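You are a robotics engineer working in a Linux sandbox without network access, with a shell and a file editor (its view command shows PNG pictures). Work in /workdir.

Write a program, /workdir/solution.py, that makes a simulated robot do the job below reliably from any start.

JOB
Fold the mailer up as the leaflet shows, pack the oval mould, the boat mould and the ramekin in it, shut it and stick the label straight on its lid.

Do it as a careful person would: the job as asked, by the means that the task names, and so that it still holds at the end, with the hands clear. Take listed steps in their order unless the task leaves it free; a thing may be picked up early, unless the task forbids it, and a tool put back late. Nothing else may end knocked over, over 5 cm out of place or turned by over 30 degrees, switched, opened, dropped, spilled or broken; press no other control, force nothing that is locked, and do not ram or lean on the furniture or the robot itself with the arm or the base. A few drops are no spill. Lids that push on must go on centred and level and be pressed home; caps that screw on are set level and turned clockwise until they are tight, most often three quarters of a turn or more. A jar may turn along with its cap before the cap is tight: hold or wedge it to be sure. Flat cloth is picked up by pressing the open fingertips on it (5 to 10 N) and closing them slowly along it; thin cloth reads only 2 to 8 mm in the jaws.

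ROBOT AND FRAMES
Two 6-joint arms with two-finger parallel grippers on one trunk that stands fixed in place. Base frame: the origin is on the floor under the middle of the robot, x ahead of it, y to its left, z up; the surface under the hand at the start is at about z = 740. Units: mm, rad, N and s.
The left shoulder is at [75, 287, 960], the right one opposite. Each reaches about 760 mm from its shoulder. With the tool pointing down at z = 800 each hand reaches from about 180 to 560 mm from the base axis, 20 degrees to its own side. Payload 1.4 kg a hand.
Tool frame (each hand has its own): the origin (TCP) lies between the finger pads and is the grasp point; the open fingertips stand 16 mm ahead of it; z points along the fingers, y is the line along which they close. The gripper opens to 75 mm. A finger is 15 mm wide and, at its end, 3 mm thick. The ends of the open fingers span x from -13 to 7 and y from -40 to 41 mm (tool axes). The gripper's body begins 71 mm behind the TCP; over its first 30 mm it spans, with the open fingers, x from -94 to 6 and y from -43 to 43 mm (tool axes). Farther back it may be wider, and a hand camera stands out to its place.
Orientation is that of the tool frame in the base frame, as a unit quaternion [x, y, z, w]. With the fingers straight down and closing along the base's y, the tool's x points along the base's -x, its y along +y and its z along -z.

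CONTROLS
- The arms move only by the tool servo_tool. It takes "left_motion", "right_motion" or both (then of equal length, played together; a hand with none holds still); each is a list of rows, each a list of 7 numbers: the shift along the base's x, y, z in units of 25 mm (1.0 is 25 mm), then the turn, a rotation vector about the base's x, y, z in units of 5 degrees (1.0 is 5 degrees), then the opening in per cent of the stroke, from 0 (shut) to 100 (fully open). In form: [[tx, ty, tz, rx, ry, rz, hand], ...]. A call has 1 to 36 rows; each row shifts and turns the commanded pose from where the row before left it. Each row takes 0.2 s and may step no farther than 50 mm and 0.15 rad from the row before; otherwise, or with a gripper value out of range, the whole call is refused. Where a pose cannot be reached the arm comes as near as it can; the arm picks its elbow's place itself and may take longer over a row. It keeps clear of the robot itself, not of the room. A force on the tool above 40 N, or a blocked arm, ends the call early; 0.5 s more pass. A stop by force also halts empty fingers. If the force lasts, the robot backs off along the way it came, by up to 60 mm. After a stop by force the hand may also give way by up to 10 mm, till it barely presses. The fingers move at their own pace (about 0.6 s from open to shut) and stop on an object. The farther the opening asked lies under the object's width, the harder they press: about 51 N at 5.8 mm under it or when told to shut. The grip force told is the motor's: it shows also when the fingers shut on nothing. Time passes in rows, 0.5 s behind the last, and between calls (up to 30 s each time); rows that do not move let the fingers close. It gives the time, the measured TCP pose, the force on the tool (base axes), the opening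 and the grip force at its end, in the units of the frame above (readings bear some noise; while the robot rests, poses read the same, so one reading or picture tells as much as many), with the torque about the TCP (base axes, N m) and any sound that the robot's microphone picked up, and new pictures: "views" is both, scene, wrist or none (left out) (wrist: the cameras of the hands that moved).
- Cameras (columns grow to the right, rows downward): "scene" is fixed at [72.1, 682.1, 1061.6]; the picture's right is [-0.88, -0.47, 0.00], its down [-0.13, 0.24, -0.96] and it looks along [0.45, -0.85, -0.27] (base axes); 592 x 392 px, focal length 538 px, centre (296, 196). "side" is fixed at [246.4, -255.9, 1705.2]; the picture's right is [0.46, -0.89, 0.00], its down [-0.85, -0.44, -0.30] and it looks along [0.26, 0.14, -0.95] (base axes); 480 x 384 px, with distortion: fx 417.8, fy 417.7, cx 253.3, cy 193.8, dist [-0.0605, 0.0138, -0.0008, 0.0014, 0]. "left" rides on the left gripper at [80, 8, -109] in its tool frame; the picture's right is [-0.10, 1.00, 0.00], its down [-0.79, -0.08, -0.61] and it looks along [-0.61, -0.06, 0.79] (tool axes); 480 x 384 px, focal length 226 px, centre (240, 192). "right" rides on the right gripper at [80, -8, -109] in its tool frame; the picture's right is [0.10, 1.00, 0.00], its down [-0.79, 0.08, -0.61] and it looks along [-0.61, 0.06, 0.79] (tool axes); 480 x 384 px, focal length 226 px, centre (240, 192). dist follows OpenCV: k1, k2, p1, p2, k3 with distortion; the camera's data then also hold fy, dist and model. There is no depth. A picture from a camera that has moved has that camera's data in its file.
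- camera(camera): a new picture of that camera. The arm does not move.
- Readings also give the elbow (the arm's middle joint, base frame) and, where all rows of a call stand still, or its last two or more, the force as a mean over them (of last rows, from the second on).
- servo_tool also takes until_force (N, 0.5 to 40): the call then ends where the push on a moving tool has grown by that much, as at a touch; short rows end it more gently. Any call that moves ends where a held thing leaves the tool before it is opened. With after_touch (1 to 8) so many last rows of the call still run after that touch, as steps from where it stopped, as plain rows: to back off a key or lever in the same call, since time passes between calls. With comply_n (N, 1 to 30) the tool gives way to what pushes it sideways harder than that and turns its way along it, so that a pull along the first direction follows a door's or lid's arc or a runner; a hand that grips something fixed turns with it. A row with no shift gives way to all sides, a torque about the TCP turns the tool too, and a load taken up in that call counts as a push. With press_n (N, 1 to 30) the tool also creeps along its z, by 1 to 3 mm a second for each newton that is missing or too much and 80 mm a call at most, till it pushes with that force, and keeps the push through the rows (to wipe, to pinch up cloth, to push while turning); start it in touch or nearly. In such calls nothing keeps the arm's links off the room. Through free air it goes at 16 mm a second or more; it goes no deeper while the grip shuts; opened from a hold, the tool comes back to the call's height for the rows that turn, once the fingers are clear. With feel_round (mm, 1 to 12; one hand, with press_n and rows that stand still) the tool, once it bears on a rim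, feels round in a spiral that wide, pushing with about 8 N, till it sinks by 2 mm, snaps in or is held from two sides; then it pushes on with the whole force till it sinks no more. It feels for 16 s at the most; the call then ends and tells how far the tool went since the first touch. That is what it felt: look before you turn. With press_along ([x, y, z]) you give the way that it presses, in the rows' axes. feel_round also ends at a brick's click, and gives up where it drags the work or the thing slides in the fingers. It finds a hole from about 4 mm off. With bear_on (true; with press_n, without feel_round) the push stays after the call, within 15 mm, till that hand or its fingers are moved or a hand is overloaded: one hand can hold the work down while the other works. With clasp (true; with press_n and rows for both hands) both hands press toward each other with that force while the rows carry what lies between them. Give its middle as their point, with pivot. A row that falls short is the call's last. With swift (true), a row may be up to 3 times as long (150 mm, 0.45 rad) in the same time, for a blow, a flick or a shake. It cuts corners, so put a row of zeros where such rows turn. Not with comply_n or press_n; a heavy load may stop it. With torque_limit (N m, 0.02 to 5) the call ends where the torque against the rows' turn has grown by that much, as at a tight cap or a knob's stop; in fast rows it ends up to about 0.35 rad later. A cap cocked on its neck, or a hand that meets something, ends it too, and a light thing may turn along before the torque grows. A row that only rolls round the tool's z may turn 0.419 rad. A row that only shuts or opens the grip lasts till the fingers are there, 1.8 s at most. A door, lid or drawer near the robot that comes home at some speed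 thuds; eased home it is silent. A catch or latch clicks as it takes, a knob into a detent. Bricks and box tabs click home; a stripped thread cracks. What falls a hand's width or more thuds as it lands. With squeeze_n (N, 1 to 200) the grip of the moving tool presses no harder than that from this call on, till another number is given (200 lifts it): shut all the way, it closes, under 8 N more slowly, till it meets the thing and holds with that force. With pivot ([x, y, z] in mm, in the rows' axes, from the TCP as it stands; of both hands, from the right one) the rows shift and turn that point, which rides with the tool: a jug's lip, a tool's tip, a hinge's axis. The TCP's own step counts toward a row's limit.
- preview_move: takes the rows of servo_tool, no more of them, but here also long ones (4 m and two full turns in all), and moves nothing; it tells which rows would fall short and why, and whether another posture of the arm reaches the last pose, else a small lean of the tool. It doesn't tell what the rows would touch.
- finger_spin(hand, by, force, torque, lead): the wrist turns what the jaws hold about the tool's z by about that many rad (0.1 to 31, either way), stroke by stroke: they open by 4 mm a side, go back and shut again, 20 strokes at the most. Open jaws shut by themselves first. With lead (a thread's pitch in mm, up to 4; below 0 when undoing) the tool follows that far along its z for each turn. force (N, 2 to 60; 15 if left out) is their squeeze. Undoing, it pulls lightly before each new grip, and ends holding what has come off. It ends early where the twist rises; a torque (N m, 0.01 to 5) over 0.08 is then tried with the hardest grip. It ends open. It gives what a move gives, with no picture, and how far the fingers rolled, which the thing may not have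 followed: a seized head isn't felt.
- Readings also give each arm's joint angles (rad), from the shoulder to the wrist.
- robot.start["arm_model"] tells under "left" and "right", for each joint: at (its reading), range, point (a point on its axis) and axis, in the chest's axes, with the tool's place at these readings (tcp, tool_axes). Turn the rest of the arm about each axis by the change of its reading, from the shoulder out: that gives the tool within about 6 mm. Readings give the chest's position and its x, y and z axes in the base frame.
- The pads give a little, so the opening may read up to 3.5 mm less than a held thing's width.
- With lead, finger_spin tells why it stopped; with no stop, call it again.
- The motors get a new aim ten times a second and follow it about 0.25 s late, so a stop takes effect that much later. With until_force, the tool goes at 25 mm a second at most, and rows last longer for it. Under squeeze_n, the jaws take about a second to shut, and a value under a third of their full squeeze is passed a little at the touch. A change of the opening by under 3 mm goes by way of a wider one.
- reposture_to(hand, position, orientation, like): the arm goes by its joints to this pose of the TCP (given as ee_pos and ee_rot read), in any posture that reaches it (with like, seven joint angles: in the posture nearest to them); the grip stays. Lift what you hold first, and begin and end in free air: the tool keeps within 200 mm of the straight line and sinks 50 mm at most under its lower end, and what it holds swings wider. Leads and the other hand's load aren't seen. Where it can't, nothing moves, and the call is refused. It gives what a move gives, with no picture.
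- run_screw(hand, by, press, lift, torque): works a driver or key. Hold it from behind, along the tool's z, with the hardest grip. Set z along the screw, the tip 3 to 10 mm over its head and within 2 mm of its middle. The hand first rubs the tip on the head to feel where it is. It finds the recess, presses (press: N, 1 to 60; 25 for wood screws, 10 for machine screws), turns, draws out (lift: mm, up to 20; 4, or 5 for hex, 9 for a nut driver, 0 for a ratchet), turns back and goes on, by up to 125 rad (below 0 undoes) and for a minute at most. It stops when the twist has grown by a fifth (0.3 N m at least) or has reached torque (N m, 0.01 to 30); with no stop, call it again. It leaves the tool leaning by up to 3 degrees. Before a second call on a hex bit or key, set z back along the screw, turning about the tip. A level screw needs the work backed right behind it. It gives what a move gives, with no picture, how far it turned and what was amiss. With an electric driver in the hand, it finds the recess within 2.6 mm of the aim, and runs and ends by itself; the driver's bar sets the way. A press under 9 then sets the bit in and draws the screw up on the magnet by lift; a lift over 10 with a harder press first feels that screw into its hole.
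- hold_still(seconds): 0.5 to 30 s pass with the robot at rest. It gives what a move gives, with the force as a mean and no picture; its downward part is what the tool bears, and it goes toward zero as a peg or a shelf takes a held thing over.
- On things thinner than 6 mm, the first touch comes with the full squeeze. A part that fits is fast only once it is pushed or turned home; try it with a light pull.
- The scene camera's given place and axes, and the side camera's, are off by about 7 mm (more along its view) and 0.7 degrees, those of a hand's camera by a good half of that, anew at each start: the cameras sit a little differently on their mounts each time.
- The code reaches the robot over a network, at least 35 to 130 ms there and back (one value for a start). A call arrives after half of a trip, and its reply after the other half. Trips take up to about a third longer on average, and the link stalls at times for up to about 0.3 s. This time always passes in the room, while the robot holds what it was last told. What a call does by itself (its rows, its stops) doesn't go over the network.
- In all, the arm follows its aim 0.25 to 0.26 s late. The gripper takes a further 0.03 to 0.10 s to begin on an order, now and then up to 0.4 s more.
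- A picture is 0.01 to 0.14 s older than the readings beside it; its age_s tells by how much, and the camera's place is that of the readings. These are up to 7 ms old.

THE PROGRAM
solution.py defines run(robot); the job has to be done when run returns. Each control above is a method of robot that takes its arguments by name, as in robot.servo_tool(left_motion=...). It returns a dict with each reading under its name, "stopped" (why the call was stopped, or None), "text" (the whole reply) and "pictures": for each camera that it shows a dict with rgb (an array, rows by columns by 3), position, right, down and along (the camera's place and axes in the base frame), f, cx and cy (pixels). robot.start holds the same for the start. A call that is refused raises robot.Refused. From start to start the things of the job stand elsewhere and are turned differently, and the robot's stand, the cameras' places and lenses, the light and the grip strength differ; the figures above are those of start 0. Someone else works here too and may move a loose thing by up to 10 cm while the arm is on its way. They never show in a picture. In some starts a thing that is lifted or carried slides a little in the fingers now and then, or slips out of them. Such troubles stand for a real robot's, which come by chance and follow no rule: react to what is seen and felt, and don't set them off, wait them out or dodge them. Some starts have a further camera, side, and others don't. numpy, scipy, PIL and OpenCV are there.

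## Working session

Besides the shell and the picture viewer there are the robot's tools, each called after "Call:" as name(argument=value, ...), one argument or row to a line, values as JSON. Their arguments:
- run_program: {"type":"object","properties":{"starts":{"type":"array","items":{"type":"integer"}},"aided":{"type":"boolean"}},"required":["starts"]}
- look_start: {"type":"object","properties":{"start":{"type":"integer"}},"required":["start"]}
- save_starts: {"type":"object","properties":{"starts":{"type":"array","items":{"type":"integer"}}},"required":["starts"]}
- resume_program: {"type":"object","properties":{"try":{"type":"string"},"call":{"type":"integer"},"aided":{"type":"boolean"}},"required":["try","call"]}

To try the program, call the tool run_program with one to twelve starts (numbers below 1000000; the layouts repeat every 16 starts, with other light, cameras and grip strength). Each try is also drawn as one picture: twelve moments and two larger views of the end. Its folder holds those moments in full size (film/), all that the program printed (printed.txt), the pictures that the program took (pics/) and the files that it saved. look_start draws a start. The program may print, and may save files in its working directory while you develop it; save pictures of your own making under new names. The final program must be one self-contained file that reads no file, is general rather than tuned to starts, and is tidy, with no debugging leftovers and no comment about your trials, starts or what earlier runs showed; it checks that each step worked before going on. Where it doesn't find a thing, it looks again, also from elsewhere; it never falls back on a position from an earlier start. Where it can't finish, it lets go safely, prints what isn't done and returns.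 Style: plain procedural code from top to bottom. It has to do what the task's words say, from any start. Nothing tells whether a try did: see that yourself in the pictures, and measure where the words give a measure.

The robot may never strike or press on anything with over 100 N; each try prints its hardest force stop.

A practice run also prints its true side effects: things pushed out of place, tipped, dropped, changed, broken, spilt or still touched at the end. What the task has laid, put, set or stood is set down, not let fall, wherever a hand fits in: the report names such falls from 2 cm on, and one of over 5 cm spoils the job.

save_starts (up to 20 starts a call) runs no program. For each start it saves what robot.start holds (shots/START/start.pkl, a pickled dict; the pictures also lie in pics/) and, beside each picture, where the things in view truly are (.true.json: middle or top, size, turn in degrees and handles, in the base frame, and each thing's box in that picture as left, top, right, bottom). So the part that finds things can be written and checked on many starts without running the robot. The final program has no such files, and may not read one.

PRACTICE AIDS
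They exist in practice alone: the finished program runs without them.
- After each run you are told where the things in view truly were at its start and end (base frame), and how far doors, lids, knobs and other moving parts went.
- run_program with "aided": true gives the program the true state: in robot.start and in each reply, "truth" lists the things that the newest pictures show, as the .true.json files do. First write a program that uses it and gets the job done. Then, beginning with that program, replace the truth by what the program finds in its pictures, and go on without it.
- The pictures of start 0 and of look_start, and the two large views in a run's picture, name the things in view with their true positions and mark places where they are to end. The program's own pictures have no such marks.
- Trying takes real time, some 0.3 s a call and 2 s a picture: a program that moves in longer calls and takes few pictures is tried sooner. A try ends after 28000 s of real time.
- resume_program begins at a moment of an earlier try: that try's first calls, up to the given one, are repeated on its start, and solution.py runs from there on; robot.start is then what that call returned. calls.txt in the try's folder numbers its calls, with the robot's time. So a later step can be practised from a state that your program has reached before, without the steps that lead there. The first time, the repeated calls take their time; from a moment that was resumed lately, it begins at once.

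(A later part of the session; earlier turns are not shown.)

```bash
cd /workdir && cat steps.py pack.py
```

```text
from seen import *
def under(c,r,t,lean,d=16):
    """tip of a pad that leans by lean and carries the edge of a panel of length r, hinged at c and raised by t"""
    if t<90-lean: return np.array([c-r*cs(t)[0],1.5+r*cs(t)[1]])+d*np.array([cs(lean)[1],-cs(lean)[0]])
    return np.array([c-(r-d)*cs(t)[0],1.5+(r-d)*cs(t)[1]])
def frontkey(t,N=0,outward=0):
    x,z=under(-51.5,57,t,18,10); c,s=cs(t)
    return key((18,20,90),[x-1.5*s,24,z-1.5*c],ramp(t,[72,80,120,150],[15,25,25,15]),(N*s-outward*c,0,N*c+outward*s))
def overbend(robot,h,keyat,side,hinge,angle,N,inward):
    """press a wall nearly flat into the box, so that it springs back to upright, the fingertip keeping near its top; tells how far it went"""
    r,stuck=47,0
    for _ in range(24):
        k=keyat(angle+8,N,np.clip(0.4*(47-r),-0.2*N,0.3*N)-inward*N); play(robot,{h:path(h,[k],side,still=2)})
        x,_,z=at_box(h,side)-0.3*k[7:]-[hinge,0,1.5]; before,angle,r=angle,np.degrees(np.arctan2(z,x*np.sign(hinge)))%360+2,np.hypot(x,z)
        P('more',round(angle),'r',round(r),'N',round(N,1),S['r'][h+'_ft_force'])
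        if angle<before+3: stuck+=N>=24; N=min(N+3,24)
        if not 30<r<64: return 0
        if not 90<angle<157 or stuck>2: break
    return angle
def fold_front(robot):
    """fold the front wall, which the left fingers straddle"""
    N=push(robot,L,[frontkey(t,1) for t in(72,72,95,115)],3,side=-1,most=4.5); angle=overbend(robot,L,frontkey,-1,-51.5,112,N,0)
    run_keys(robot,L,*[frontkey(t) for t in(max(angle-8,110),110,90,70)],key((18,20,90),[-80,24,80],25),key((18,25,60),[-60,110,120]),side=-1,step=15); P('off')
    return angle
def lidkey(t):
    c,s=cs(t); dn=7*s+35*max(c,0); r=ramp(t,[30,145],[170,166])
    return key((ramp(t,[30,90],[20,0]),ramp(t,[50,90],[52,45]),ramp(t,[100,145],[0,30])),[51.5+r*c+dn*s,43,1.5+r*s-dn*c])
def backkey(b,N=0,outward=0,r=47):
    c,s=cs(b); d=ramp(r,[50,170],[3,6])
    return key((0,ramp(r,[47,170],[15,45]),ramp(r,[47,170],[45,23])),[51.5+r*c+d*s,ramp(r,[47,170],[35,43]),1.5+r*s-d*c],0,(outward*c-N*s,0,outward*s+N*c))
HOLD=key((0,40,0),[-20,136,3])
def fold_back(robot):
    """swing the lid over from behind, then slide down to the back wall and press that nearly flat"""
    k=lidkey(20); out=np.r_[0,0,0,0,40,14,0,0,0,0]
    run_keys(robot,R,key((8,35,0),[30,150,90]),key((20,42,0),[170,165,130]),k+out*2,k+out,step=25); P('by',at_box(R))
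    run_keys(robot,R,k+out,k,*[lidkey(t) for t in np.linspace(30,135,11)],step=15); P('lid',at_box(R))
    run_keys(robot,R,lidkey(135),backkey(135,1,0,130),backkey(135,2,-0.5,80),step=15)
    steer(robot,R,[backkey(135,2,-0.5,80),backkey(135,2.5,-1,62),backkey(135,3,-1,50)],log=lambda n:P(n,at_box(R)))
    angle=overbend(robot,R,backkey,0,51.5,134,6,0.12)
    run_keys(robot,R,backkey(max(angle-4,140)),*[backkey(135,r=r) for r in(47,80,130)],*[lidkey(t) for t in np.linspace(135,80,6)],step=20); P('back')
    run_keys(robot,R,lidkey(80),lidkey(80)+out*2,key((0,45,0),[100,175,120]),step=25); P('off')
    return angle
GRIP=key((3,35,90),[-53,48,30])
def on_card(h): return 1<S['r'][h+'_width']<4.5
def grip_front(robot,h):
    for _ in range(3):
        run_keys(robot,h,mv(GRIP,-7,30,55,50),mv(GRIP,-7,0,0,50),step=15,tol=2)
        run_keys(robot,h,mv(GRIP,-7,0,0,50),mv(GRIP,0,0,0,12),GRIP,still=3); P('grip',at_box(h),S['r'][h+'_width'])
        if on_card(h): return
        ungrip(robot,h); observe(robot,h)
    raise RuntimeError('the fingers miss the front wall')
def ungrip(robot,h):
    run_keys(robot,h,GRIP,mv(GRIP,-3,0,0,30),mv(GRIP,-3,35,50,30),step=20)
def earkey(sg,e,more=0):
    if sg>0:
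        p,n=spot('bearL',51.5+ramp(e,[-60,-30,45,90],[24,16,16,22]),84.8+ramp(e,[-60,-30],[33,34]),-ramp(e,[-60,0,60],[14,10,6]),back=ramp(e,[-60,0,90,120,155],[86,88,88,86,84]),bearL=e)
        att=(ramp(e,[25,55,80,115,150],[0,20,42,48,53]),ramp(e,[45,122,150],[45,18,10]),0)
    else:
        p,n=spot('fearL',-51.5-24,84.8+36,-ramp(e,[-60,0,60],[14,9,6]),front=90,fearL=e)
        att=(ramp(e,[0,90,135],[20,12,6]),ramp(e,[0,60],[20,30]),90)
    return key(att,p,0,n*ramp(e,[-30,0,90,140],[0,0.8+more,1.2+more,2.6] if sg>0 else [0,1.3+more,2+more,1.8]))
def sweep_ear(robot,h,sg,more):
    """sweep an ear round flat against its wall; tells whether the fingertip kept to its arc"""
    k=earkey(sg,-62); end=165 if sg>0 else 155
    run_keys(robot,h,*([key((0,45,0),[60,165,90]),mv(k,10,55,50),mv(k,10)] if sg>0 else [key((15,35,60),[-30,165,100]),mv(k,z=55)]),k,step=20,tol=2.5); P('at',at_box(h))
    for a,b,n,most in((-58,90,9,15),(90,end,6,12)):
        run_keys(robot,h,*[earkey(sg,e,more) for e in np.linspace(a,b,n)],step=12); P('ear',b,earkey(sg,b)[3:6],at_box(h))
        kept=np.hypot(*(at_box(h)-earkey(sg,b)[3:6])[:2])<most
        if not kept: break
    back=[earkey(sg,e) for e in(end,115,85,72)] if kept else [np.r_[earkey(sg,b)[:3],at_box(h),0,0,0,0]]
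    run_keys(robot,h,*map(free,back),mv(free(back[-1]),0,15,45),step=15); P('off',W())
    return kept
LID=key((2,40,90),[52,45,135])
def grip_lid(robot,h):
    for _ in range(3):
        run_keys(robot,h,key((5,40,60),[30,190,170],75),mv(LID,5,95,75,75),mv(LID,5,w=75),step=20,tol=3)
        run_keys(robot,h,mv(LID,5,w=75),mv(LID,w=15),LID,LID,load(LID,(0,0,-5)),still=2); P('lid',at_box(h),S['r'][h+'_width'],W())
        if on_card(h): return
        ungrip_lid(robot,h); observe(robot,h)
    raise RuntimeError('the fingers miss the lid')
def ungrip_lid(robot,h):
    run_keys(robot,h,LID,mv(LID,w=30),mv(LID,0,95,75,30),key((5,40,60),[20,190,150],30),step=25)
def anchor(h): S[h]['held']=true_pose(h)
def carry(robot,h,B):
    go(robot,h,B@inv(S['box'])@S[h]['aim'],step=10,rstep=0.04,learn=False); S['box']=B
def rolled(h,a):
    """a track for the hand that holds the front wall, on which the box rolls by a onto this hand's side"""
    c=np.array([0,88.2*SIDE[h],0]); Rm=rotv([-np.radians(a)*SIDE[h],0,0]); B=S['box']; lift=a/4*('outer'+h[0].upper() in S['ang'])
    return track(h,[B@pose(Rm,c-Rm@c+[0,0,lift])@inv(B)@S[h]['held']],step=5,rstep=0.03,still=0)
def sidekey(a):
    c,s=cs(a); r=104; d=np.interp(a,[15,60],[14,6])
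    return key((np.interp(a,[20,70],[15,40]),np.interp(a,[45,90],[40,20]),0),[-8,88.2+r*c+d*s,1.5+r*s-d*c],0,(0,-s*0.8,c*0.8))
def overkey(b):
    c,s=cs(b); r=np.interp(b,[0,90],[46,48]); d=np.interp(b,[0,70],[6,1.5]); y=87-r*s+d*c
    return key((40,np.interp(b,[0,75],[20,0]),0),[-8,y,59.6+r*c+d*s],np.interp(b,[30,80],[0,64]),(0,-c*1.8,-s*1.8))
def tuckkey(b,wide=0):
    c,s=cs(b); r=42; y=81.4-r*c-1.5*s
    return key((40,0,0),[np.interp(b,[0,60],[-8,0]),y,59.6-r*s+1.5*c+ramp(b,[65,90],[0,7])],np.interp(b,[0,20,60,90],[103+wide,100+wide,92,89.9])-y,(0,0,-2*c))
def beside(y,z): return key((20,ramp(y,[196,222],[40,30]),0),[-4,y,z])
def raise_side(robot,h):
    """roll the box so that a finger gets under a side panel, and bend that till it stays off the table"""
    o=OTHER[h]; anchor(o)
    play(robot,{h:path(h,[beside(215,130),beside(232,85)]),o:rolled(o,17)}); P('rolled',W())
    run_keys(robot,h,beside(232,85),beside(226,30),beside(195,30),beside(188,56),sidekey(42),step=12); P('under',at_box(h))
    play(robot,{h:path(h,[sidekey(t) for t in(42,51,60)]),o:rolled(o,0)}); P('60',at_box(h),W())
    run_keys(robot,h,sidekey(60),sidekey(72),*[free(sidekey(t)) for t in(55,35,22)],beside(222,32),beside(228,90),step=15)
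    run_keys(robot,o,GRIP,mv(GRIP,w=10),mv(GRIP,w=10),GRIP,still=3)
    if not on_card(o): ungrip(robot,o); observe(robot,o); grip_front(robot,o)
def roll_side(robot,h):
    run_keys(robot,h,beside(215,130),beside(228,90),beside(222,24),beside(196,24),step=15); P('under',at_box(h))
    run_keys(robot,h,beside(196,24),*[sidekey(t) for t in np.linspace(24,90,8)],step=10); P('side',at_box(h),W())
    run_keys(robot,h,*[overkey(t) for t in np.linspace(0,90,10)],side=-1); P('over',overkey(90)[3:6],at_box(h,-1))
    tuck(robot,h)
    if 'click' not in S['heard']: raise RuntimeError('the '+h+' side wall does not latch')
    run_keys(robot,h,key((30,20,0),[-20,135,110],10),step=20)
def tuck(robot,h):
    S['heard']=[]; log=lambda n:P(n,at_box(h,-1),S['r'][h+'_width'],S['r'][h+'_grip_force'],S['heard'],A(h[0].upper()+'top',h[0].upper()+'inner'))
    for wide in(0,8,12):
        run_keys(robot,h,*[tuckkey(t,wide) for t in np.linspace(0,60,4)],side=-1,step=5); log('down')
        if at_box(h,-1)[2]<45: break
        run_keys(robot,h,free(mv(tuckkey(0,12),z=5)),side=-1,still=3)
    run_keys(robot,h,*[tuckkey(t) for t in np.linspace(60,90,4)],side=-1,step=5)
    log('tuck'); k=key((40,0,0),[0,84.8,25],15); w=9.7; width=S['r'][h+'_width']
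    for i in range(14):
        if 'click' in S['heard']: break
        if i: run_keys(robot,h,k)
        if i or width>10.3: width=jaw(robot,h,w)[0]
        play(robot,{h:path(h,[np.r_[k[:5],21,S[h]['grip'],0,0,-6]],still=1)}); log((round(w,1),width)); jaw(robot,h,15)
        w+=0.3*(width<9.5)-0.3*(width>10.3)
    jaw(robot,h,25); run_keys(robot,h,mv(k,w=10),mv(k,z=59,w=10),step=20); log('off')
    seat(robot,h)
def seat(robot,h):
    a=(25,45,0)
    run_keys(robot,h,key((35,10,0),[0,75,90]),key(a,[3,63,75]),key(a,[3,63,54]),key(a,[3,63,54],0,(0,0,-10)),step=10,still=2); P('seat',at_box(h),S['heard'])
    run_keys(robot,h,key(a,[3,63,54]),key(a,[0,70,90]),step=20); P('off',S['heard'])
def W(): return A('front','back','lid')
def locate(robot,h,most=35,**folded):
    """look at the box that no hand holds, and fetch it back if it has left its place"""
    short=observe(robot,h,**folded)
    if apart(S['box'],S['work'])>most: grip_front(robot,h); carry(robot,h,S['work']); ungrip(robot,h); observe(robot,h)
    return short
def swap(robot,h):
    """this hand takes the front wall over from the other"""
    o=OTHER[h]; ungrip(robot,o); run_keys(robot,o,OUT); observe(robot,h); grip_front(robot,h)
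    if apart(S['box'],S['work'])>15: carry(robot,h,S['work'])
    observe(robot,o)
def fold_walls(robot):
    observe(robot,R,front=68,back=27); press(robot,R,(8,35,0),[22,50],21); astride=key((18,20,90),[-88,24,38],45)
    for _ in range(3):
        angle=fold_front(robot); observe(robot,L,front=84,fearL=-38,fearR=-38)
        if angle>150: break
        run_keys(robot,L,mv(astride,0,40,80),mv(astride,z=50),astride,side=-1,step=15)
    else: raise RuntimeError('the front wall does not stay up')
    press(robot,L,HOLD[:3],HOLD[3:5],22); run_keys(robot,R,key((8,35,0),[22,50,20]),key((8,35,0),[30,90,70]),step=25); mark('front')
    S['ang'].update(bearL=-38,bearR=-38)
    for most in(5,5,8,12):
        fold_back(robot)
        if observe(robot,R,back=87)<most: mark('back'); return
    raise RuntimeError('the back wall does not stay up')
def fold_ear(robot,h,sg):
    name=('bear' if sg>0 else 'fear')+h[0].upper()
    for more in(0,1.5,3,3):
        kept=sweep_ear(robot,h,sg,more)
        if observe(robot,h,**{name:87})<20 and (kept or sg>0): mark(name); return
    raise RuntimeError('an ear does not stay in')
def fold_ears(robot):
    grip_front(robot,R); run_keys(robot,L,mv(HOLD,z=15),mv(HOLD,-20,20,80)); S['work'][0,3]=np.clip(S['edge']+45,372,390); carry(robot,R,S['work']); observe(robot,L,front=89,back=90)
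    grip_lid(robot,L); ungrip(robot,R); observe(robot,R); fold_ear(robot,R,1)
    ungrip_lid(robot,L); locate(robot,R,15); grip_lid(robot,R); observe(robot,L); fold_ear(robot,L,1)
    grip_front(robot,L); ungrip_lid(robot,R); observe(robot,R); fold_ear(robot,R,-1)
    swap(robot,R); fold_ear(robot,L,-1)
def fold_side(robot,h):
    t=h[0].upper()
    for _ in range(3):
        raise_side(robot,h)
        if observe(robot,h,**{'outer'+t:33})<15: break
    else: raise RuntimeError('the '+h+' side panel cannot be raised')
    mark('raised'+t); roll_side(robot,h)
    if observe(robot,h,**{name+t:90 for name in('outer','top','inner','fear','bear')})>25: raise RuntimeError('the '+h+' side wall does not stay up')
    mark('side'+t)
def fold_sides(robot):
    fold_side(robot,L); swap(robot,L); fold_side(robot,R)
from lid import *
SEATS={'oval':(R,0,42.5,[(36,1,0)]),'boat':(L,0,-52,[(36,1,0)]),'ramekin':(L,19.5,-12,[(15,-1,0),(25,-1,0)])}
SLANTS=[(back,side,along) for back in(5,22,36,-12) for side in(1,-1) for along in(0,45,-45,90)]
def thing(n): return [a for a in dev.R[0].known.values() if n in a['name']][0]
def snap(robot,tag,name,cams):
    if not dev.R[0].known: return
    a=thing(name); b=true_box()
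    print(name,tag,at(inv(b),a['centre']),'yaw',round((a['yaw']+180-heading(b))%180-90),'tilt',a['tilt'],a['foot_top_z'],S['r'][cams[0]+'_width'])
def grasp(h,name,back,side,along):
    """the tool's pose in the frame of a mould whose wall it pinches, so many degrees along the rim from the middle of a side"""
    a,b,height=MOULDS[name]; c,s=cs(along); k=side*SIDE[h]; slope,inset=(5,1.5) if a==b else (15,3)
    return shifted(turned(-k*np.degrees(np.arctan2(b*s,a*c)))@lean(h,back,side*slope,0,[0,0,height/2+0.5]),[(a-inset)*s,k*(b-inset)*c,0])
PINCH=28
def ease(h,T):
    """how much room the arm has for a grasp, less a little for a wrist that is turned far"""
    room=margin(h,[raised(T,z) for z in(0,25,55,90)],PINCH)
    return room if room<0 else min(room,14)-abs(reach(h,T)[5])**3
def holds(h,name,B,slants):
    """the ways to take a mould, best first: their ease, the mould's frame and the grasp"""
    ways=[(B@turned(a),grasp(h,name,*slant),slant[2]) for slant in slants if name=='oval' or not slant[2] for a in range(0,360,45 if name=='ramekin' else 180)]
    return sorted(((ease(h,B@G)-abs(along)/20,B,G) for B,G,along in ways),key=lambda c:-c[0])
def swept(P,poses): return np.min([blank_gap((P[...,:2]-B[:2,3])@B[:2,:2]) for B in poses],0)
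def parking(h,name,ways,poses):
    """a way to hold the mould, and a bare place off the blank's way where it can be put down and taken up again"""
    packer=SEATS[name][0]; x,y=np.moveaxis((GRID-S['table'][:2,3])@S['table'][:2,:2],-1,0)
    room=np.min([x-25,805-y,swept(GRID,poses),S['bare']+8,box_gap((GRID-S['label'][:2,3])@S['label'][:2,:2],[33,0],[72,60])-25]+[np.linalg.norm(GRID-B[:2,3],axis=-1)-MOULDS[n][0]-8 for n,B in S['moulds'].items() if n!=name],0); places=[]
    P=GRID[::4,::4][room[::4,::4]>15]; cost=np.linalg.norm(P-S['moulds'][name][:2,3],axis=1)+np.maximum(np.linalg.norm(P-[60,300*SIDE[packer]],axis=1)-450,0)
    for a in range(-90,91,30):
        least=on_grid(room,P[:,None]+at(turned(a),mould_points(name)[:72:6])[:,:2]).min(1)
        places+=[(c-8*min(g,22),*p,a) for c,g,p in zip(cost,least,P) if g>3]
    tried=[(0,0,0)]
    for _,*p in sorted(places):
        if np.abs(np.subtract(tried,p)).max(1).min()<min(20+len(tried)/5,29): continue
        tried.append(p); B=planar(*p)
        if len(tried)>500: break
        if max(ease(packer,B@grasp(packer,name,*slant)) for slant in SEATS[name][3])<7: continue
        for way in ways:
            if ease(h,B@way[2])>7: return *way[1:],B
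    raise RuntimeError('no place for the '+name)
def best(ways): return [w for w in ways[:6] if w[0]>min(ways[0][0]-2,8)]
def lookouts(h,p,dist):
    """two poses from which a hand sees a point well and has room"""
    az=np.degrees(np.arctan2(p[1]-300*SIDE[h],p[0]-60)); poses=[gaze(h,az+da,tilt,0,p,dist) for tilt in(5,20,-8,35) for da in(0,-30,30)]
    return sorted(poses,key=lambda T:-min(margin(h,[T],75),25))[:2]
def spy(robot,h,name):
    """look for a mould from above where it was last seen, then from farther off"""
    last=S['moulds'][name][:3,3]; S['wanted']=None
    for dist,most in((260,130),(340,300)):
        for T in lookouts(h,last,dist):
            travel(robot,h,T,75); share,B=find_mould(look(robot,h),name,last,most); print('spy',share)
            if share>0.5: S['moulds'][name]=B; S['wanted']=name; return B
    raise RuntimeError('the '+name+' is not to be seen')
def pick(robot,h,name,B,G):
    """take hold of a mould; tells whether it is in the fingers"""
    travel(robot,h,raised(B@G,90),PINCH)
    for d in(35,0):
        seen,share=fit_mould(tinted(look(robot,h)),name,B,(14,9,5,3,2)); print('pick',d,round(share,2),(inv(B)@seen)[:2,3],round(heading(inv(B)@seen)))
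        if share<0.4 or np.linalg.norm((seen-B)[:3,3])>(20 if d else 9): go(robot,h,raised(B@G,90)); return False
        B=S['moulds'][name]=shifted(B,(seen-B)[:3,3]) if name=='ramekin' or reach(h,seen@G) is None else seen
        go(robot,h,raised(B@G,max(d,9)),step=12,tol=2)
    go(robot,h,B@G,step=4,tol=1.5); snap(robot,'at',name,[h]); a,b=MOULDS[name][:2]
    jaw(robot,h,0); S[h]['taken']=B@G; S[h]['load']=[[*at(inv(G),[x,y,10]),12] for x in(12-a,a-12) for y in(12-b,b-12)]
    go(robot,h,raised(B@G,35),step=10); snap(robot,'up',name,[h])
    return holding(robot,h,name)
def holding(robot,h,name):
    """tells whether the mould is still held; if not, the hand opens and rises"""
    if 1<S['r'][h+'_width']<8: return True
    S['moulds'][name]=planar(*tip(h)[:2],0); release(robot,h,PINCH); return False
def release(robot,h,w):
    jaw(robot,h,w); S[h]['load']=[]; go(robot,h,raised(S[h]['aim'],20),raised(S[h]['aim'],70),step=12)
def park(robot,h,name,poses):
    """put a mould aside, where the blank will not come and where it is easily taken up"""
    B,G,place=parking(h,name,best(holds(h,name,S['moulds'][name],SLANTS)),poses); print('park',place[:2,3],heading(place))
    if not pick(robot,h,name,B,G): return
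    travel(robot,h,raised(place@G,35))
    if not holding(robot,h,name): return
    go(robot,h,raised(place@G,8),step=10,tol=2); go(robot,h,place@G,step=4,learn=False)
    release(robot,h,PINCH); S['moulds'][name]=place; snap(robot,'parked',name,[h])
def seat_pose(h,name):
    _,x,y,_=SEATS[name]; s=SIDE[h]; B=S['box']@shifted(np.eye(4),[x,y,THICK])
    if name=='ramekin': return B@turned(-90*s)
    Rm=rotv([np.radians(10)*s,0,0]); foot=np.array([0,-s*(MOULDS[name][1]-5),0])
    return B@pose(Rm,foot-Rm@foot)
def stow(robot,h,name,G):
    """carry the held mould over the side wall and set it on the box's floor"""
    s=SIDE[h]; over=lambda z,y=0:shifted(seat_pose(h,name)@G,bv([0,y,z])); beside=s*150-SEATS[name][2]
    travel(robot,h,over(72,beside)); observe(robot,OTHER[h],slack=9)
    if not holding(robot,h,name): return False
    go(robot,h,over(72,s*12),step=20); snap(robot,'over',name,[h,'scene']); tin=name!='ramekin'
    go(robot,h,over(32,s*3*tin),step=10,tol=1.5); go(robot,h,over(6),step=6,tol=1); go(robot,h,over(0),step=3,learn=False); snap(robot,'down',name,[h,'scene'])
    jaw(robot,h,16 if tin else 11); S[h]['load']=[]; aside=-s*17*tin
    go(robot,h,over(0,aside),over(6,aside/2),over(20,aside/2),over(80),step=5,learn=False); snap(robot,'off',name,[h,'side'])
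    go(robot,h,over(80,s*12),over(80,beside+s*60),step=25); return True
def packed(name):
    """how much of a mould's seat in the box looks grey in the latest view of the box"""
    v=tinted(S['view']); C=inv(S['box'])@v['C']; rim=mould_points(name)[:72]
    P=np.concatenate([rim*[k,k,1] for k in(0.3,0.6,0.9)])+[*SEATS[name][1:3],THICK]; u=proj(C,P); k=np.clip(np.int32(u),0,[479,383])
    shown=(np.abs(on_plane(C,u,61)[:,:2])<[48,78]).all(1)&(v['mask'][k[:,1],k[:,0]]==0)
    return v['grey'][k[shown,1],k[shown,0]].sum()/max(shown.sum(),20)
def gather(robot,h):
    """draw the two tins from the side walls toward the ramekin, to leave room for the lid's wings"""
    for start,end in((49,22),(-58,-43)):
        spot=lambda y,z:key((34,8,0),[-3,y*SIDE[h],z])
        run_keys(robot,h,spot(start,95),spot(start,35),step=15,tol=2); run_keys(robot,h,spot(start,35),spot(start,12),step=8,tol=2)
        run_keys(robot,h,spot(start,12),spot(end,12),step=5,tol=2); P('gathered',at_box(h)); run_keys(robot,h,spot(end,12),spot((start+2*end)/3,20),spot((start+2*end)/3,95),step=12)
    for name in SEATS: snap(robot,'end',name,[h])
def pack_one(robot,name):
    h=SEATS[name][0]
    for _ in range(6):
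        score,B,G=holds(h,name,spy(robot,h,name),SEATS[name][3])[0]; print('seen',B[:2,3],'ease',score)
        if score<4: park(robot,h,name,[S['box']])
        elif pick(robot,h,name,B,G) and stow(robot,h,name,G):
            locate(robot,h); print('packed',packed(name))
            if packed(name)>0.15: del S['moulds'][name]; mark(name); return
    raise RuntimeError('the '+name+' cannot be packed')
def pack_moulds(robot):
    S['work']=shifted(S['work'],[22,10,0]); carry(robot,L,S['work']); ungrip(robot,L); S['standing']=True; run_keys(robot,L,OUT); locate(robot,R)
    for name in SEATS:
        if name=='boat': locate(robot,L)
        pack_one(robot,name)
    gather(robot,L); run_keys(robot,L,OUT)
```

```bash
cd /workdir && cat lid.py job.py room.py
```

```text
from steps import *
def lidpt(lam,r,d,y):
    """a point r along the lid from its crease and d in front of it, the lid being tipped forward by lam"""
    c,s=cs(lam); return np.array([53-r*s-d*c,y,59.1+r*c-d*s])
def steady(o,down,F=np.zeros(3),p=np.zeros(3)):
    """a row that keeps a holding hand where it took hold, bearing down and taking up the other hand's force F at p"""
    T=S[o]['held']; return [(T,0,np.r_[[0,0,-down]-F,TIP,np.cross(p-at(T,TIP),-F)])]
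def take_lid(robot,o):
    """the box's frame follows this hand from now on, as if the lid that it pinches stood upright"""
    p=at_box(o); S['box']=S['box']@shifted(np.eye(4),[p[0]+S['r'][o+'_width']/2-53.7,0,0])
    anchor(o); S[o].update(rel=inv(S[o]['held'])@S['box'],way=np.zeros(6),F=np.zeros(3)); play(robot,{o:steady(o,4)})
def creep(robot,h,keyat,hinge,first,last,N):
    """bend a panel of the lid step by step with one fingertip, pushing as hard as it takes"""
    o=OTHER[h]; grid=np.linspace(first,last+30,30)
    bearing=lambda p:np.degrees(np.arctan2(-(p-hinge)[0],(p-hinge)[1]))%360
    table=np.unwrap([bearing(keyat(t)[3:6]) for t in grid],period=360); table-=360*(table[0]>180); goal=first
    for i in range(24):
        S['box']=true_pose(o)@S[o]['rel']; p=at_box(h,-1); a=np.interp((bearing(p)+90)%360-90,table,grid)
        P('creep',round(a),'r',round(np.hypot(*(p-hinge)[:2])),'N',round(N,1),p,A(h[0].upper()+'wing','lid'))
        if a>last-5 and goal==last: return
        if i: N=np.clip(N+np.clip((goal-a-4)/8,-1,1),2.5,9)
        goal=min(a+20,last); S[h]['F']=np.zeros(3); tr=[kpose(h,load(keyat(t),keyat(t)[7:]*N),-1) for t in((a+goal)/2,goal,goal)]
        play(robot,{h:tr,o:[steady(o,4,0.8*F[:3]*[1,1,0],at(T,F[3:]))[0] for T,_,F in tr]})
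    raise RuntimeError('a wing of the lid does not bend')
def wingkey(w):
    c,s=cs(w); r=ramp(w,[100,150],[36,33]); d=r*s-ramp(w,[0,45,90,135],[8,6,3,1.5])*c; y=77+r*c+ramp(w,[0,90,150],[0,4,2])*s
    gap=ramp(w,[50,85],[0,d+8]) if w<85 else d+ramp(w,[85,150,175],[8,4,-4])
    return key((0,ramp(w,[80,150],[55,74]),90),lidpt(0,47,d,y),max(gap,0),(-c,-s,0))
def bend_wing(robot,h):
    k=free(wingkey(-28)); o=OTHER[h]
    run_keys(robot,h,key((5,45,80),[30,190,150]),mv(k,0,45,25),k,side=-1,step=20,tol=3); P('at',at_box(h,-1))
    run_keys(robot,h,k,free(wingkey(5)),side=-1)
    creep(robot,h,wingkey,lidpt(0,47,0,77),0,145,2.5)
    play(robot,{h:path(h,[load(wingkey(w),wingkey(w)[7:]*N) for w,N in((145,3),(160,2),(175,0))],side=-1,still=2),o:steady(o,4)}); P('flat',S['r'][h+'_width'],at_box(h))
    run_keys(robot,h,*[free(wingkey(w)) for w in(175,150,120,100)],mv(free(wingkey(100)),0,60,25),side=-1,step=15); P('off',W())
TOP=key((2,35,90),lidpt(0,84,0,42))
def grip_top(robot,h):
    for _ in range(3):
        run_keys(robot,h,key((5,40,70),[30,170,210],60),mv(TOP,0,55,80,60),mv(TOP,w=60),step=20,tol=3)
        run_keys(robot,h,mv(TOP,w=60),mv(TOP,w=15),TOP,still=3); P('top',at_box(h),S['r'][h+'_width'],W())
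        if on_card(h): return
        ungrip_top(robot,h); observe(robot,h)
    raise RuntimeError('the fingers miss the lid')
def ungrip_top(robot,h):
    k=np.r_[TOP[:3],at_box(h),0,0,0,0]
    run_keys(robot,h,k,mv(k,w=30),mv(k,0,55,80,30),key((5,40,70),[20,170,210],30),step=25)
def flappt(lam,f,rho,off,y):
    c,s=cs(f); return lidpt(lam,100.9+rho*c+off*s,rho*s-off*c,y)
def twistkey(lam,f,w=0,rho=14): return key((lam+f,25,90),flappt(lam,f,rho,0,25),w)
def twist_flap(robot,h):
    log=lambda n:P(n,at_box(h),S['r'][h+'_width'],A('flap','lid','back','Lwing','Rwing'))
    run_keys(robot,h,twistkey(0,0,50,70)+np.r_[0,0,0,0,35,0,0,0,0,0],twistkey(0,0,50),step=20,tol=2)
    run_keys(robot,h,twistkey(0,0,50),twistkey(0,0,15),twistkey(0,0),still=3); log('pinch')
    for a,b in(((0,0),(-15,55)),((-15,55),(-35,114))):
        run_keys(robot,h,load(twistkey(*a),(0,0,-2)),load(twistkey(*b),(0,0,-2)),still=4); log(b)
    run_keys(robot,h,twistkey(-35,114),twistkey(-24,88),twistkey(-8,61)); log('back')
    run_keys(robot,h,twistkey(-8,61),twistkey(-8,61,30),twistkey(-8,61,30,75)+np.r_[0,0,0,0,28,0,0,0,0,0],step=15); log('off')
def rearkey(lam,r,back,w,n=0,N=0,f=0):
    c,s=cs(lam+f); cl,sl=cs(lam)
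    return key((back,38,90),lidpt(lam,r,-1.5,-12)+[ramp(lam,[0,40],[4,0]),0,0],w,(-N*c-n*cl,0,-N*s-n*sl))
def roofkey(lam,f,n=0):
    r=ramp(f,[60,90,116],[85,80,72]); d=lidpt(lam,r,-1.5,0)-flappt(lam,f,36,1.5,0); N=max(f-58,0)*0.045
    return rearkey(lam,r,np.degrees(np.arctan2(d[2],d[0])),np.linalg.norm(d),(n*85-N*(36+101*cs(f)[0]))/r,N,f)
def shut(robot,h):
    """tip the lid forward with one finger, curl the flap in with the other and press the lid home; tells whether nothing was in the way"""
    log=lambda n:P(n,at_box(h,1),at_box(h,-1),S['r'][h+'_width'],A('flap','lid','back'),at_box(OTHER[h],-1))
    k=rearkey(-24,85,0,75)
    run_keys(robot,h,mv(k,0,55,70),mv(k,0,15,25),k,side=1,step=15,tol=2); log('at')
    run_keys(robot,h,k,rearkey(5,85,-5,75,1),side=1); log('on')
    n=min(2.5,push(robot,h,[rearkey(lam,85,ramp(lam,[5,42],[-5,-18]),75,1) for lam in(5,24,42)],1.5,side=1,most=4.5,slack=5,log='tip')); log(n)
    curl=[rearkey(42,85,-18,75,n),rearkey(42,85,-18,48,n)]+[roofkey(lam,f,n) for lam,f in((42,60),(43,76),(45,92),(48,106),(52,116),(59,116),(67,112))]
    if at_box(h,1)[0]>5 or not steer(robot,h,curl,1,log=log): back_off(robot,h,75); return False
    keys=[roofkey(67,112,n),rearkey(71,70,15,45,n+1),rearkey(78,70,-8,50,n+2),rearkey(93,72,-15,50,9)]
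    for a,b in zip(keys,keys[1:]): run_keys(robot,h,a,b,side=1,step=6); log(b[3:6])
    run_keys(robot,h,rearkey(85,72,-15,50),rearkey(60,72,-10,50),key((10,45,90),[-10,130,170],40),side=1,step=15); log('left')
    return True
STRIP=key((10,45,0),[0,83.8,61],8.3)
def hold_strip(robot,h,x=0):
    """bear down on top of a side wall, which the lower fingertip first finds by pushing the box a little"""
    feel=key(STRIP[:3],[x,85,50],23)
    for _ in range(3):
        locate(robot,h,60); run_keys(robot,h,key((15,40,0),[-20,170,150],23),mv(feel,0,45,40),mv(feel,y=18),side=1,step=20,tol=1.5)
        run_keys(robot,h,mv(feel,y=18),load(feel,(0,-1,0)),side=1,step=4,still=2); P('felt',at_box(h,1))
        jaw(robot,h,STRIP[6]); S['box']=shifted(S['box'],bv([0,SIDE[h]*(at_box(h,1)[1]-89.7),0])); P('closed',at_box(h,-1),S['r'][h+'_width'])
        k=mv(STRIP,x); run_keys(robot,h,load(k,(0,-1,-4)),load(k,(0,-2,-10)),side=-1,step=4,still=2); P('strip',at_box(h,-1),S['r'][h+'_width'])
        if 55<at_box(h,-1)[2]<66 and S['r'][h+'_width']<11:
            run_keys(robot,h,load(k,(0,-2,-10)),load(k,(0,-2.5,-24)),side=-1,still=2); P('strip',at_box(h,-1),S['r'][h+'_ft_force'])
            if at_box(h,-1)[2]>50: return
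        let_strip(robot,h)
    raise RuntimeError('the box cannot be held down')
def let_strip(robot,h):
    k=np.r_[STRIP[:3],at_box(h,-1),STRIP[6:]]
    run_keys(robot,h,load(k,(0,0,-10)),mv(k,z=4),mv(k,0,10,20),mv(STRIP,0,60,60),side=-1,step=20); run_keys(robot,h,OUT)
def fold_wing(robot,h):
    """fold a wing of the lid, which the other hand holds"""
    observe(robot,h)
    for _ in range(3):
        take_lid(robot,OTHER[h]); bend_wing(robot,h)
        if observe(robot,h,**{'wing'+h[0].upper():93})<15: mark('wing'+h[0].upper()); return
    raise RuntimeError('a wing of the lid does not stay in')
def fold_wings(robot):
    locate(robot,R); grip_top(robot,R); fold_wing(robot,L)
    ungrip_top(robot,R); run_keys(robot,R,OUT); locate(robot,L); grip_top(robot,L); fold_wing(robot,R); ungrip_top(robot,L)
def shut_lid(robot):
    hold_strip(robot,L); observe(robot,R); mark('strip'); over=key((10,35,80),[45,150,235],50)
    for _ in range(3):
        run_keys(robot,R,OUT,over,step=25); twist_flap(robot,R); run_keys(robot,R,key((30,30,80),[-40,150,220]),step=25)
        if observe(robot,R,flap=58)<25: break
    else: raise RuntimeError('the tuck flap does not stay bent')
    mark('flap')
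    for x in(-14,0,-22,0):
        run_keys(robot,R,OUT,mv(over,35,w=25),step=25); pressed=shut(robot,R); let_strip(robot,L)
        if pressed and any(observe(robot,h,lid=90,flap=90,wingL=90,wingR=90,back=88)<12 for h in(R,L)): mark('shut'); return
        S['ang'].update(lid=50 if pressed else 15,flap=55); hold_strip(robot,L,x); observe(robot,R)
    raise RuntimeError('the lid does not stay shut')
from label import *
STEPS=[(prepare,'finding the things'),(prefold,'bending the front wall'),(fold_walls,'front and back wall'),(fold_ears,'the four ears'),(fold_sides,'the side walls'),(pack_moulds,'packing'),(fold_wings,"the lid's wings"),(shut_lid,'shutting the lid'),(stick_label,'the label')]
def let_go(robot):
    for h in HANDS:
        if S[h].get('load'): travel(robot,h,raised(S[h]['taken'],35)); go(robot,h,S[h]['taken'],step=5,learn=False); release(robot,h,PINCH)
        elif tip(h)[2]<TABLE+170: back_off(robot,h,max(S[h]['grip'],25))
def withdraw(robot):
    for h in HANDS:
        if 'table' in S: travel(robot,h,rest(h))
def run(robot):
    S.clear(); begin(robot.start)
    for k,(step,_) in enumerate(STEPS):
        try: step(robot); mark('_'+step.__name__)
        except (RuntimeError,np.linalg.LinAlgError,robot.Refused) as trouble:
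            report(f"Stopped: {trouble}. Not done: {', '.join(name for _,name in STEPS[k:])}.")
            print(__import__('traceback').format_exc())
            with suppress(RuntimeError,robot.Refused): let_go(robot)
            break
    else: report('The mailer is folded, packed, shut and labelled.')
    with suppress(RuntimeError,robot.Refused): withdraw(robot)
def report(text): print('REPORT',text)
from contextlib import suppress
from find import *
def box_gap(p,centre,half):
    d=np.abs(p-centre)-half; return np.linalg.norm(np.maximum(d,0),axis=-1)+np.minimum(d.max(-1),0)
def balls(h,q,w):
    """centres and radii of balls that stand for the arm; the first six are the fingers' ends"""
    T,P,A=fk(h,q); both=lambda p:[[x,s*y,z,r] for x,y,z,r in p for s in(1,-1)]
    hand=np.array(both([(1,w/2+1,14,3),(-6,w/2+2,-3,9),(-6,w/2+5,-22,12),(-24,w/2+3,-22,11),(-45,w/2+10,-45,16),(-82,w/2+14,-56,14),(-6,w/2+14,-52,14)])+both([(x,34,z,14) for x in(-82,-44,-6) for z in(-74,-90)])
        +[[88,8*SIDE[h],-118,23],[45,4*SIDE[h],-118,8],[-44,0,-135,32],[-44,0,-175,32]]+S[h].get('load',[]))
    arm=[P[4],P[4]+A[4]*40,P[3]+A[3]*12,P[3]-A[3]*12,*[P[3]+(P[2]-P[3])*t for t in(0.25,0.5,0.75,1)]]
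    return np.r_[at(T,hand[:,:3]),arm],np.r_[hand[:,3],[38]*len(arm)]
def room_gap(h,q,w,spare=0,parts=False):
    """the arm's least distance from all that stands about; the first balls may be spared the table"""
    c,r=balls(h,q,w); p=at(inv(S['table']),c); gaps=dict(stand=box_gap(c,[0,0,821],[165,435,39])-r,wall=p[:,1]+15-r,table=(box_gap(p,[500,500,-15],[500,500,15])-r)[spare:])
    gaps['leaflet']=np.maximum((398+0.45*p[:,2]-p[:,0])*0.9,p[:,1]-634)-r; gaps['neighbour']=np.max([803-p[:,1],on_grid(S['bare'],c)-5,p[:,2]-30],0)-r
    for name,B in S.get('moulds',{}).items():
        a,b,height=MOULDS[name][:3]
        if name!=S.get('wanted'): gaps[name]=box_gap(at(inv(B),c),0,[a-12,b-12,height-12])-12-r
    if S.get('standing'): p=at(inv(S['box']),c); gaps['box']=box_gap(p,[0,0,30],[55,90,31])-r
    if S.get('standing') and not S['ang'].get('lid'): gaps['lid']=box_gap(p,[54,0,135],[10,125,78])-r
    if 'label' in S: p=at(inv(S['label']),c); gaps['feeder']=np.minimum(box_gap(p,[45,0,-38],[59,60,38]),box_gap(p,0,[41,29,3]))-r
    return {k:round(float(g.min())) for k,g in gaps.items()} if parts else min(g.min() for g in gaps.values())
def arms_gap(h,q,w,other):
    c,r=balls(h,q,w); return (np.linalg.norm(c[:,None]-other[0],axis=-1)-r[:,None]-other[1]).min()-25
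def reach(h,T,seed=None):
    """joint angles for a pose with some travel to spare, or None"""
    for q in ([seed] if seed is not None else [])+[[0.3,0.4,1.0,0.7,1.57,j] for j in(0,1.4,-1.4)]:
        q,e=ik(h,T,q,30)
        if e<0.5:
            read=q-S[h]['off']; return q if np.all((read>LO+0.04)&(read<HI-0.04)) and q[2]>0.42 else None
def margin(h,poses,w):
    least=1e3; q=None
    for T in poses:
        q=reach(h,T,q)
        if q is None: return -1e3
        least=min(least,room_gap(h,q,w,6))
    return least
def between(h,q0,q1):
    n=int(max(np.abs(q1-q0).max()/0.13,np.linalg.norm((fk(h,q0)[0]-fk(h,q1)[0])[:3,3])/35))+1
    return [q0+(q1-q0)*k/n for k in range(1,n+1)]
DETOURS=sorted(([x,y,z] for x in(0,-50,50,-110,110) for y in(0,-60,60,-130,130) for z in(0,25,60,110,170)),key=np.linalg.norm)
def swing(h,T,grip=None):
    """rows that lead to a pose by turning all joints evenly, with the least detour that keeps the arm clear"""
    w=S[h]['grip'] if grip is None else grip; q0=ik(h,S[h]['aim'],joints(h))[0]; q1=reach(h,T,q0); q1=ik(h,T,q0)[0] if q1 is None else q1
    other=balls(OTHER[h],joints(OTHER[h]),S[OTHER[h]]['grip']); gap=lambda q:min(room_gap(h,q,w),arms_gap(h,q,w,other))
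    ends=[(q,gap(q)-3) for q in(q0,q1)]; middle=(q0+q1)/2; best=(-1e9,None)
    for d in DETOURS:
        via=np.clip(ik(h,shifted(fk(h,middle)[0],d),middle,6)[0],LO+0.1,HI-0.1); way=between(h,q0,via)+between(h,via,q1); least=1e9
        for q in way:
            least=min(least,gap(q)-min(18,*[g+20*np.abs(q-end).max() for end,g in ends]))
            if least<best[0]: break
        best=max(best,(least,way),key=lambda b:b[0])
        if least>0: break
    print('swing',h,d,round(best[0]),[round(g) for _,g in ends])
    return [(fk(h,q)[0],w,np.zeros(3)) for q in best[1]+[q1]]
def travel(robot,h,T,grip=None):
    r=play(robot,{h:swing(h,T,grip)})
    if S[h].get('unsure') and tip(h)[2]>TABLE+110 and not S[h].get('load'): fresh(robot,h); r=go(robot,h,T)
    return r
```

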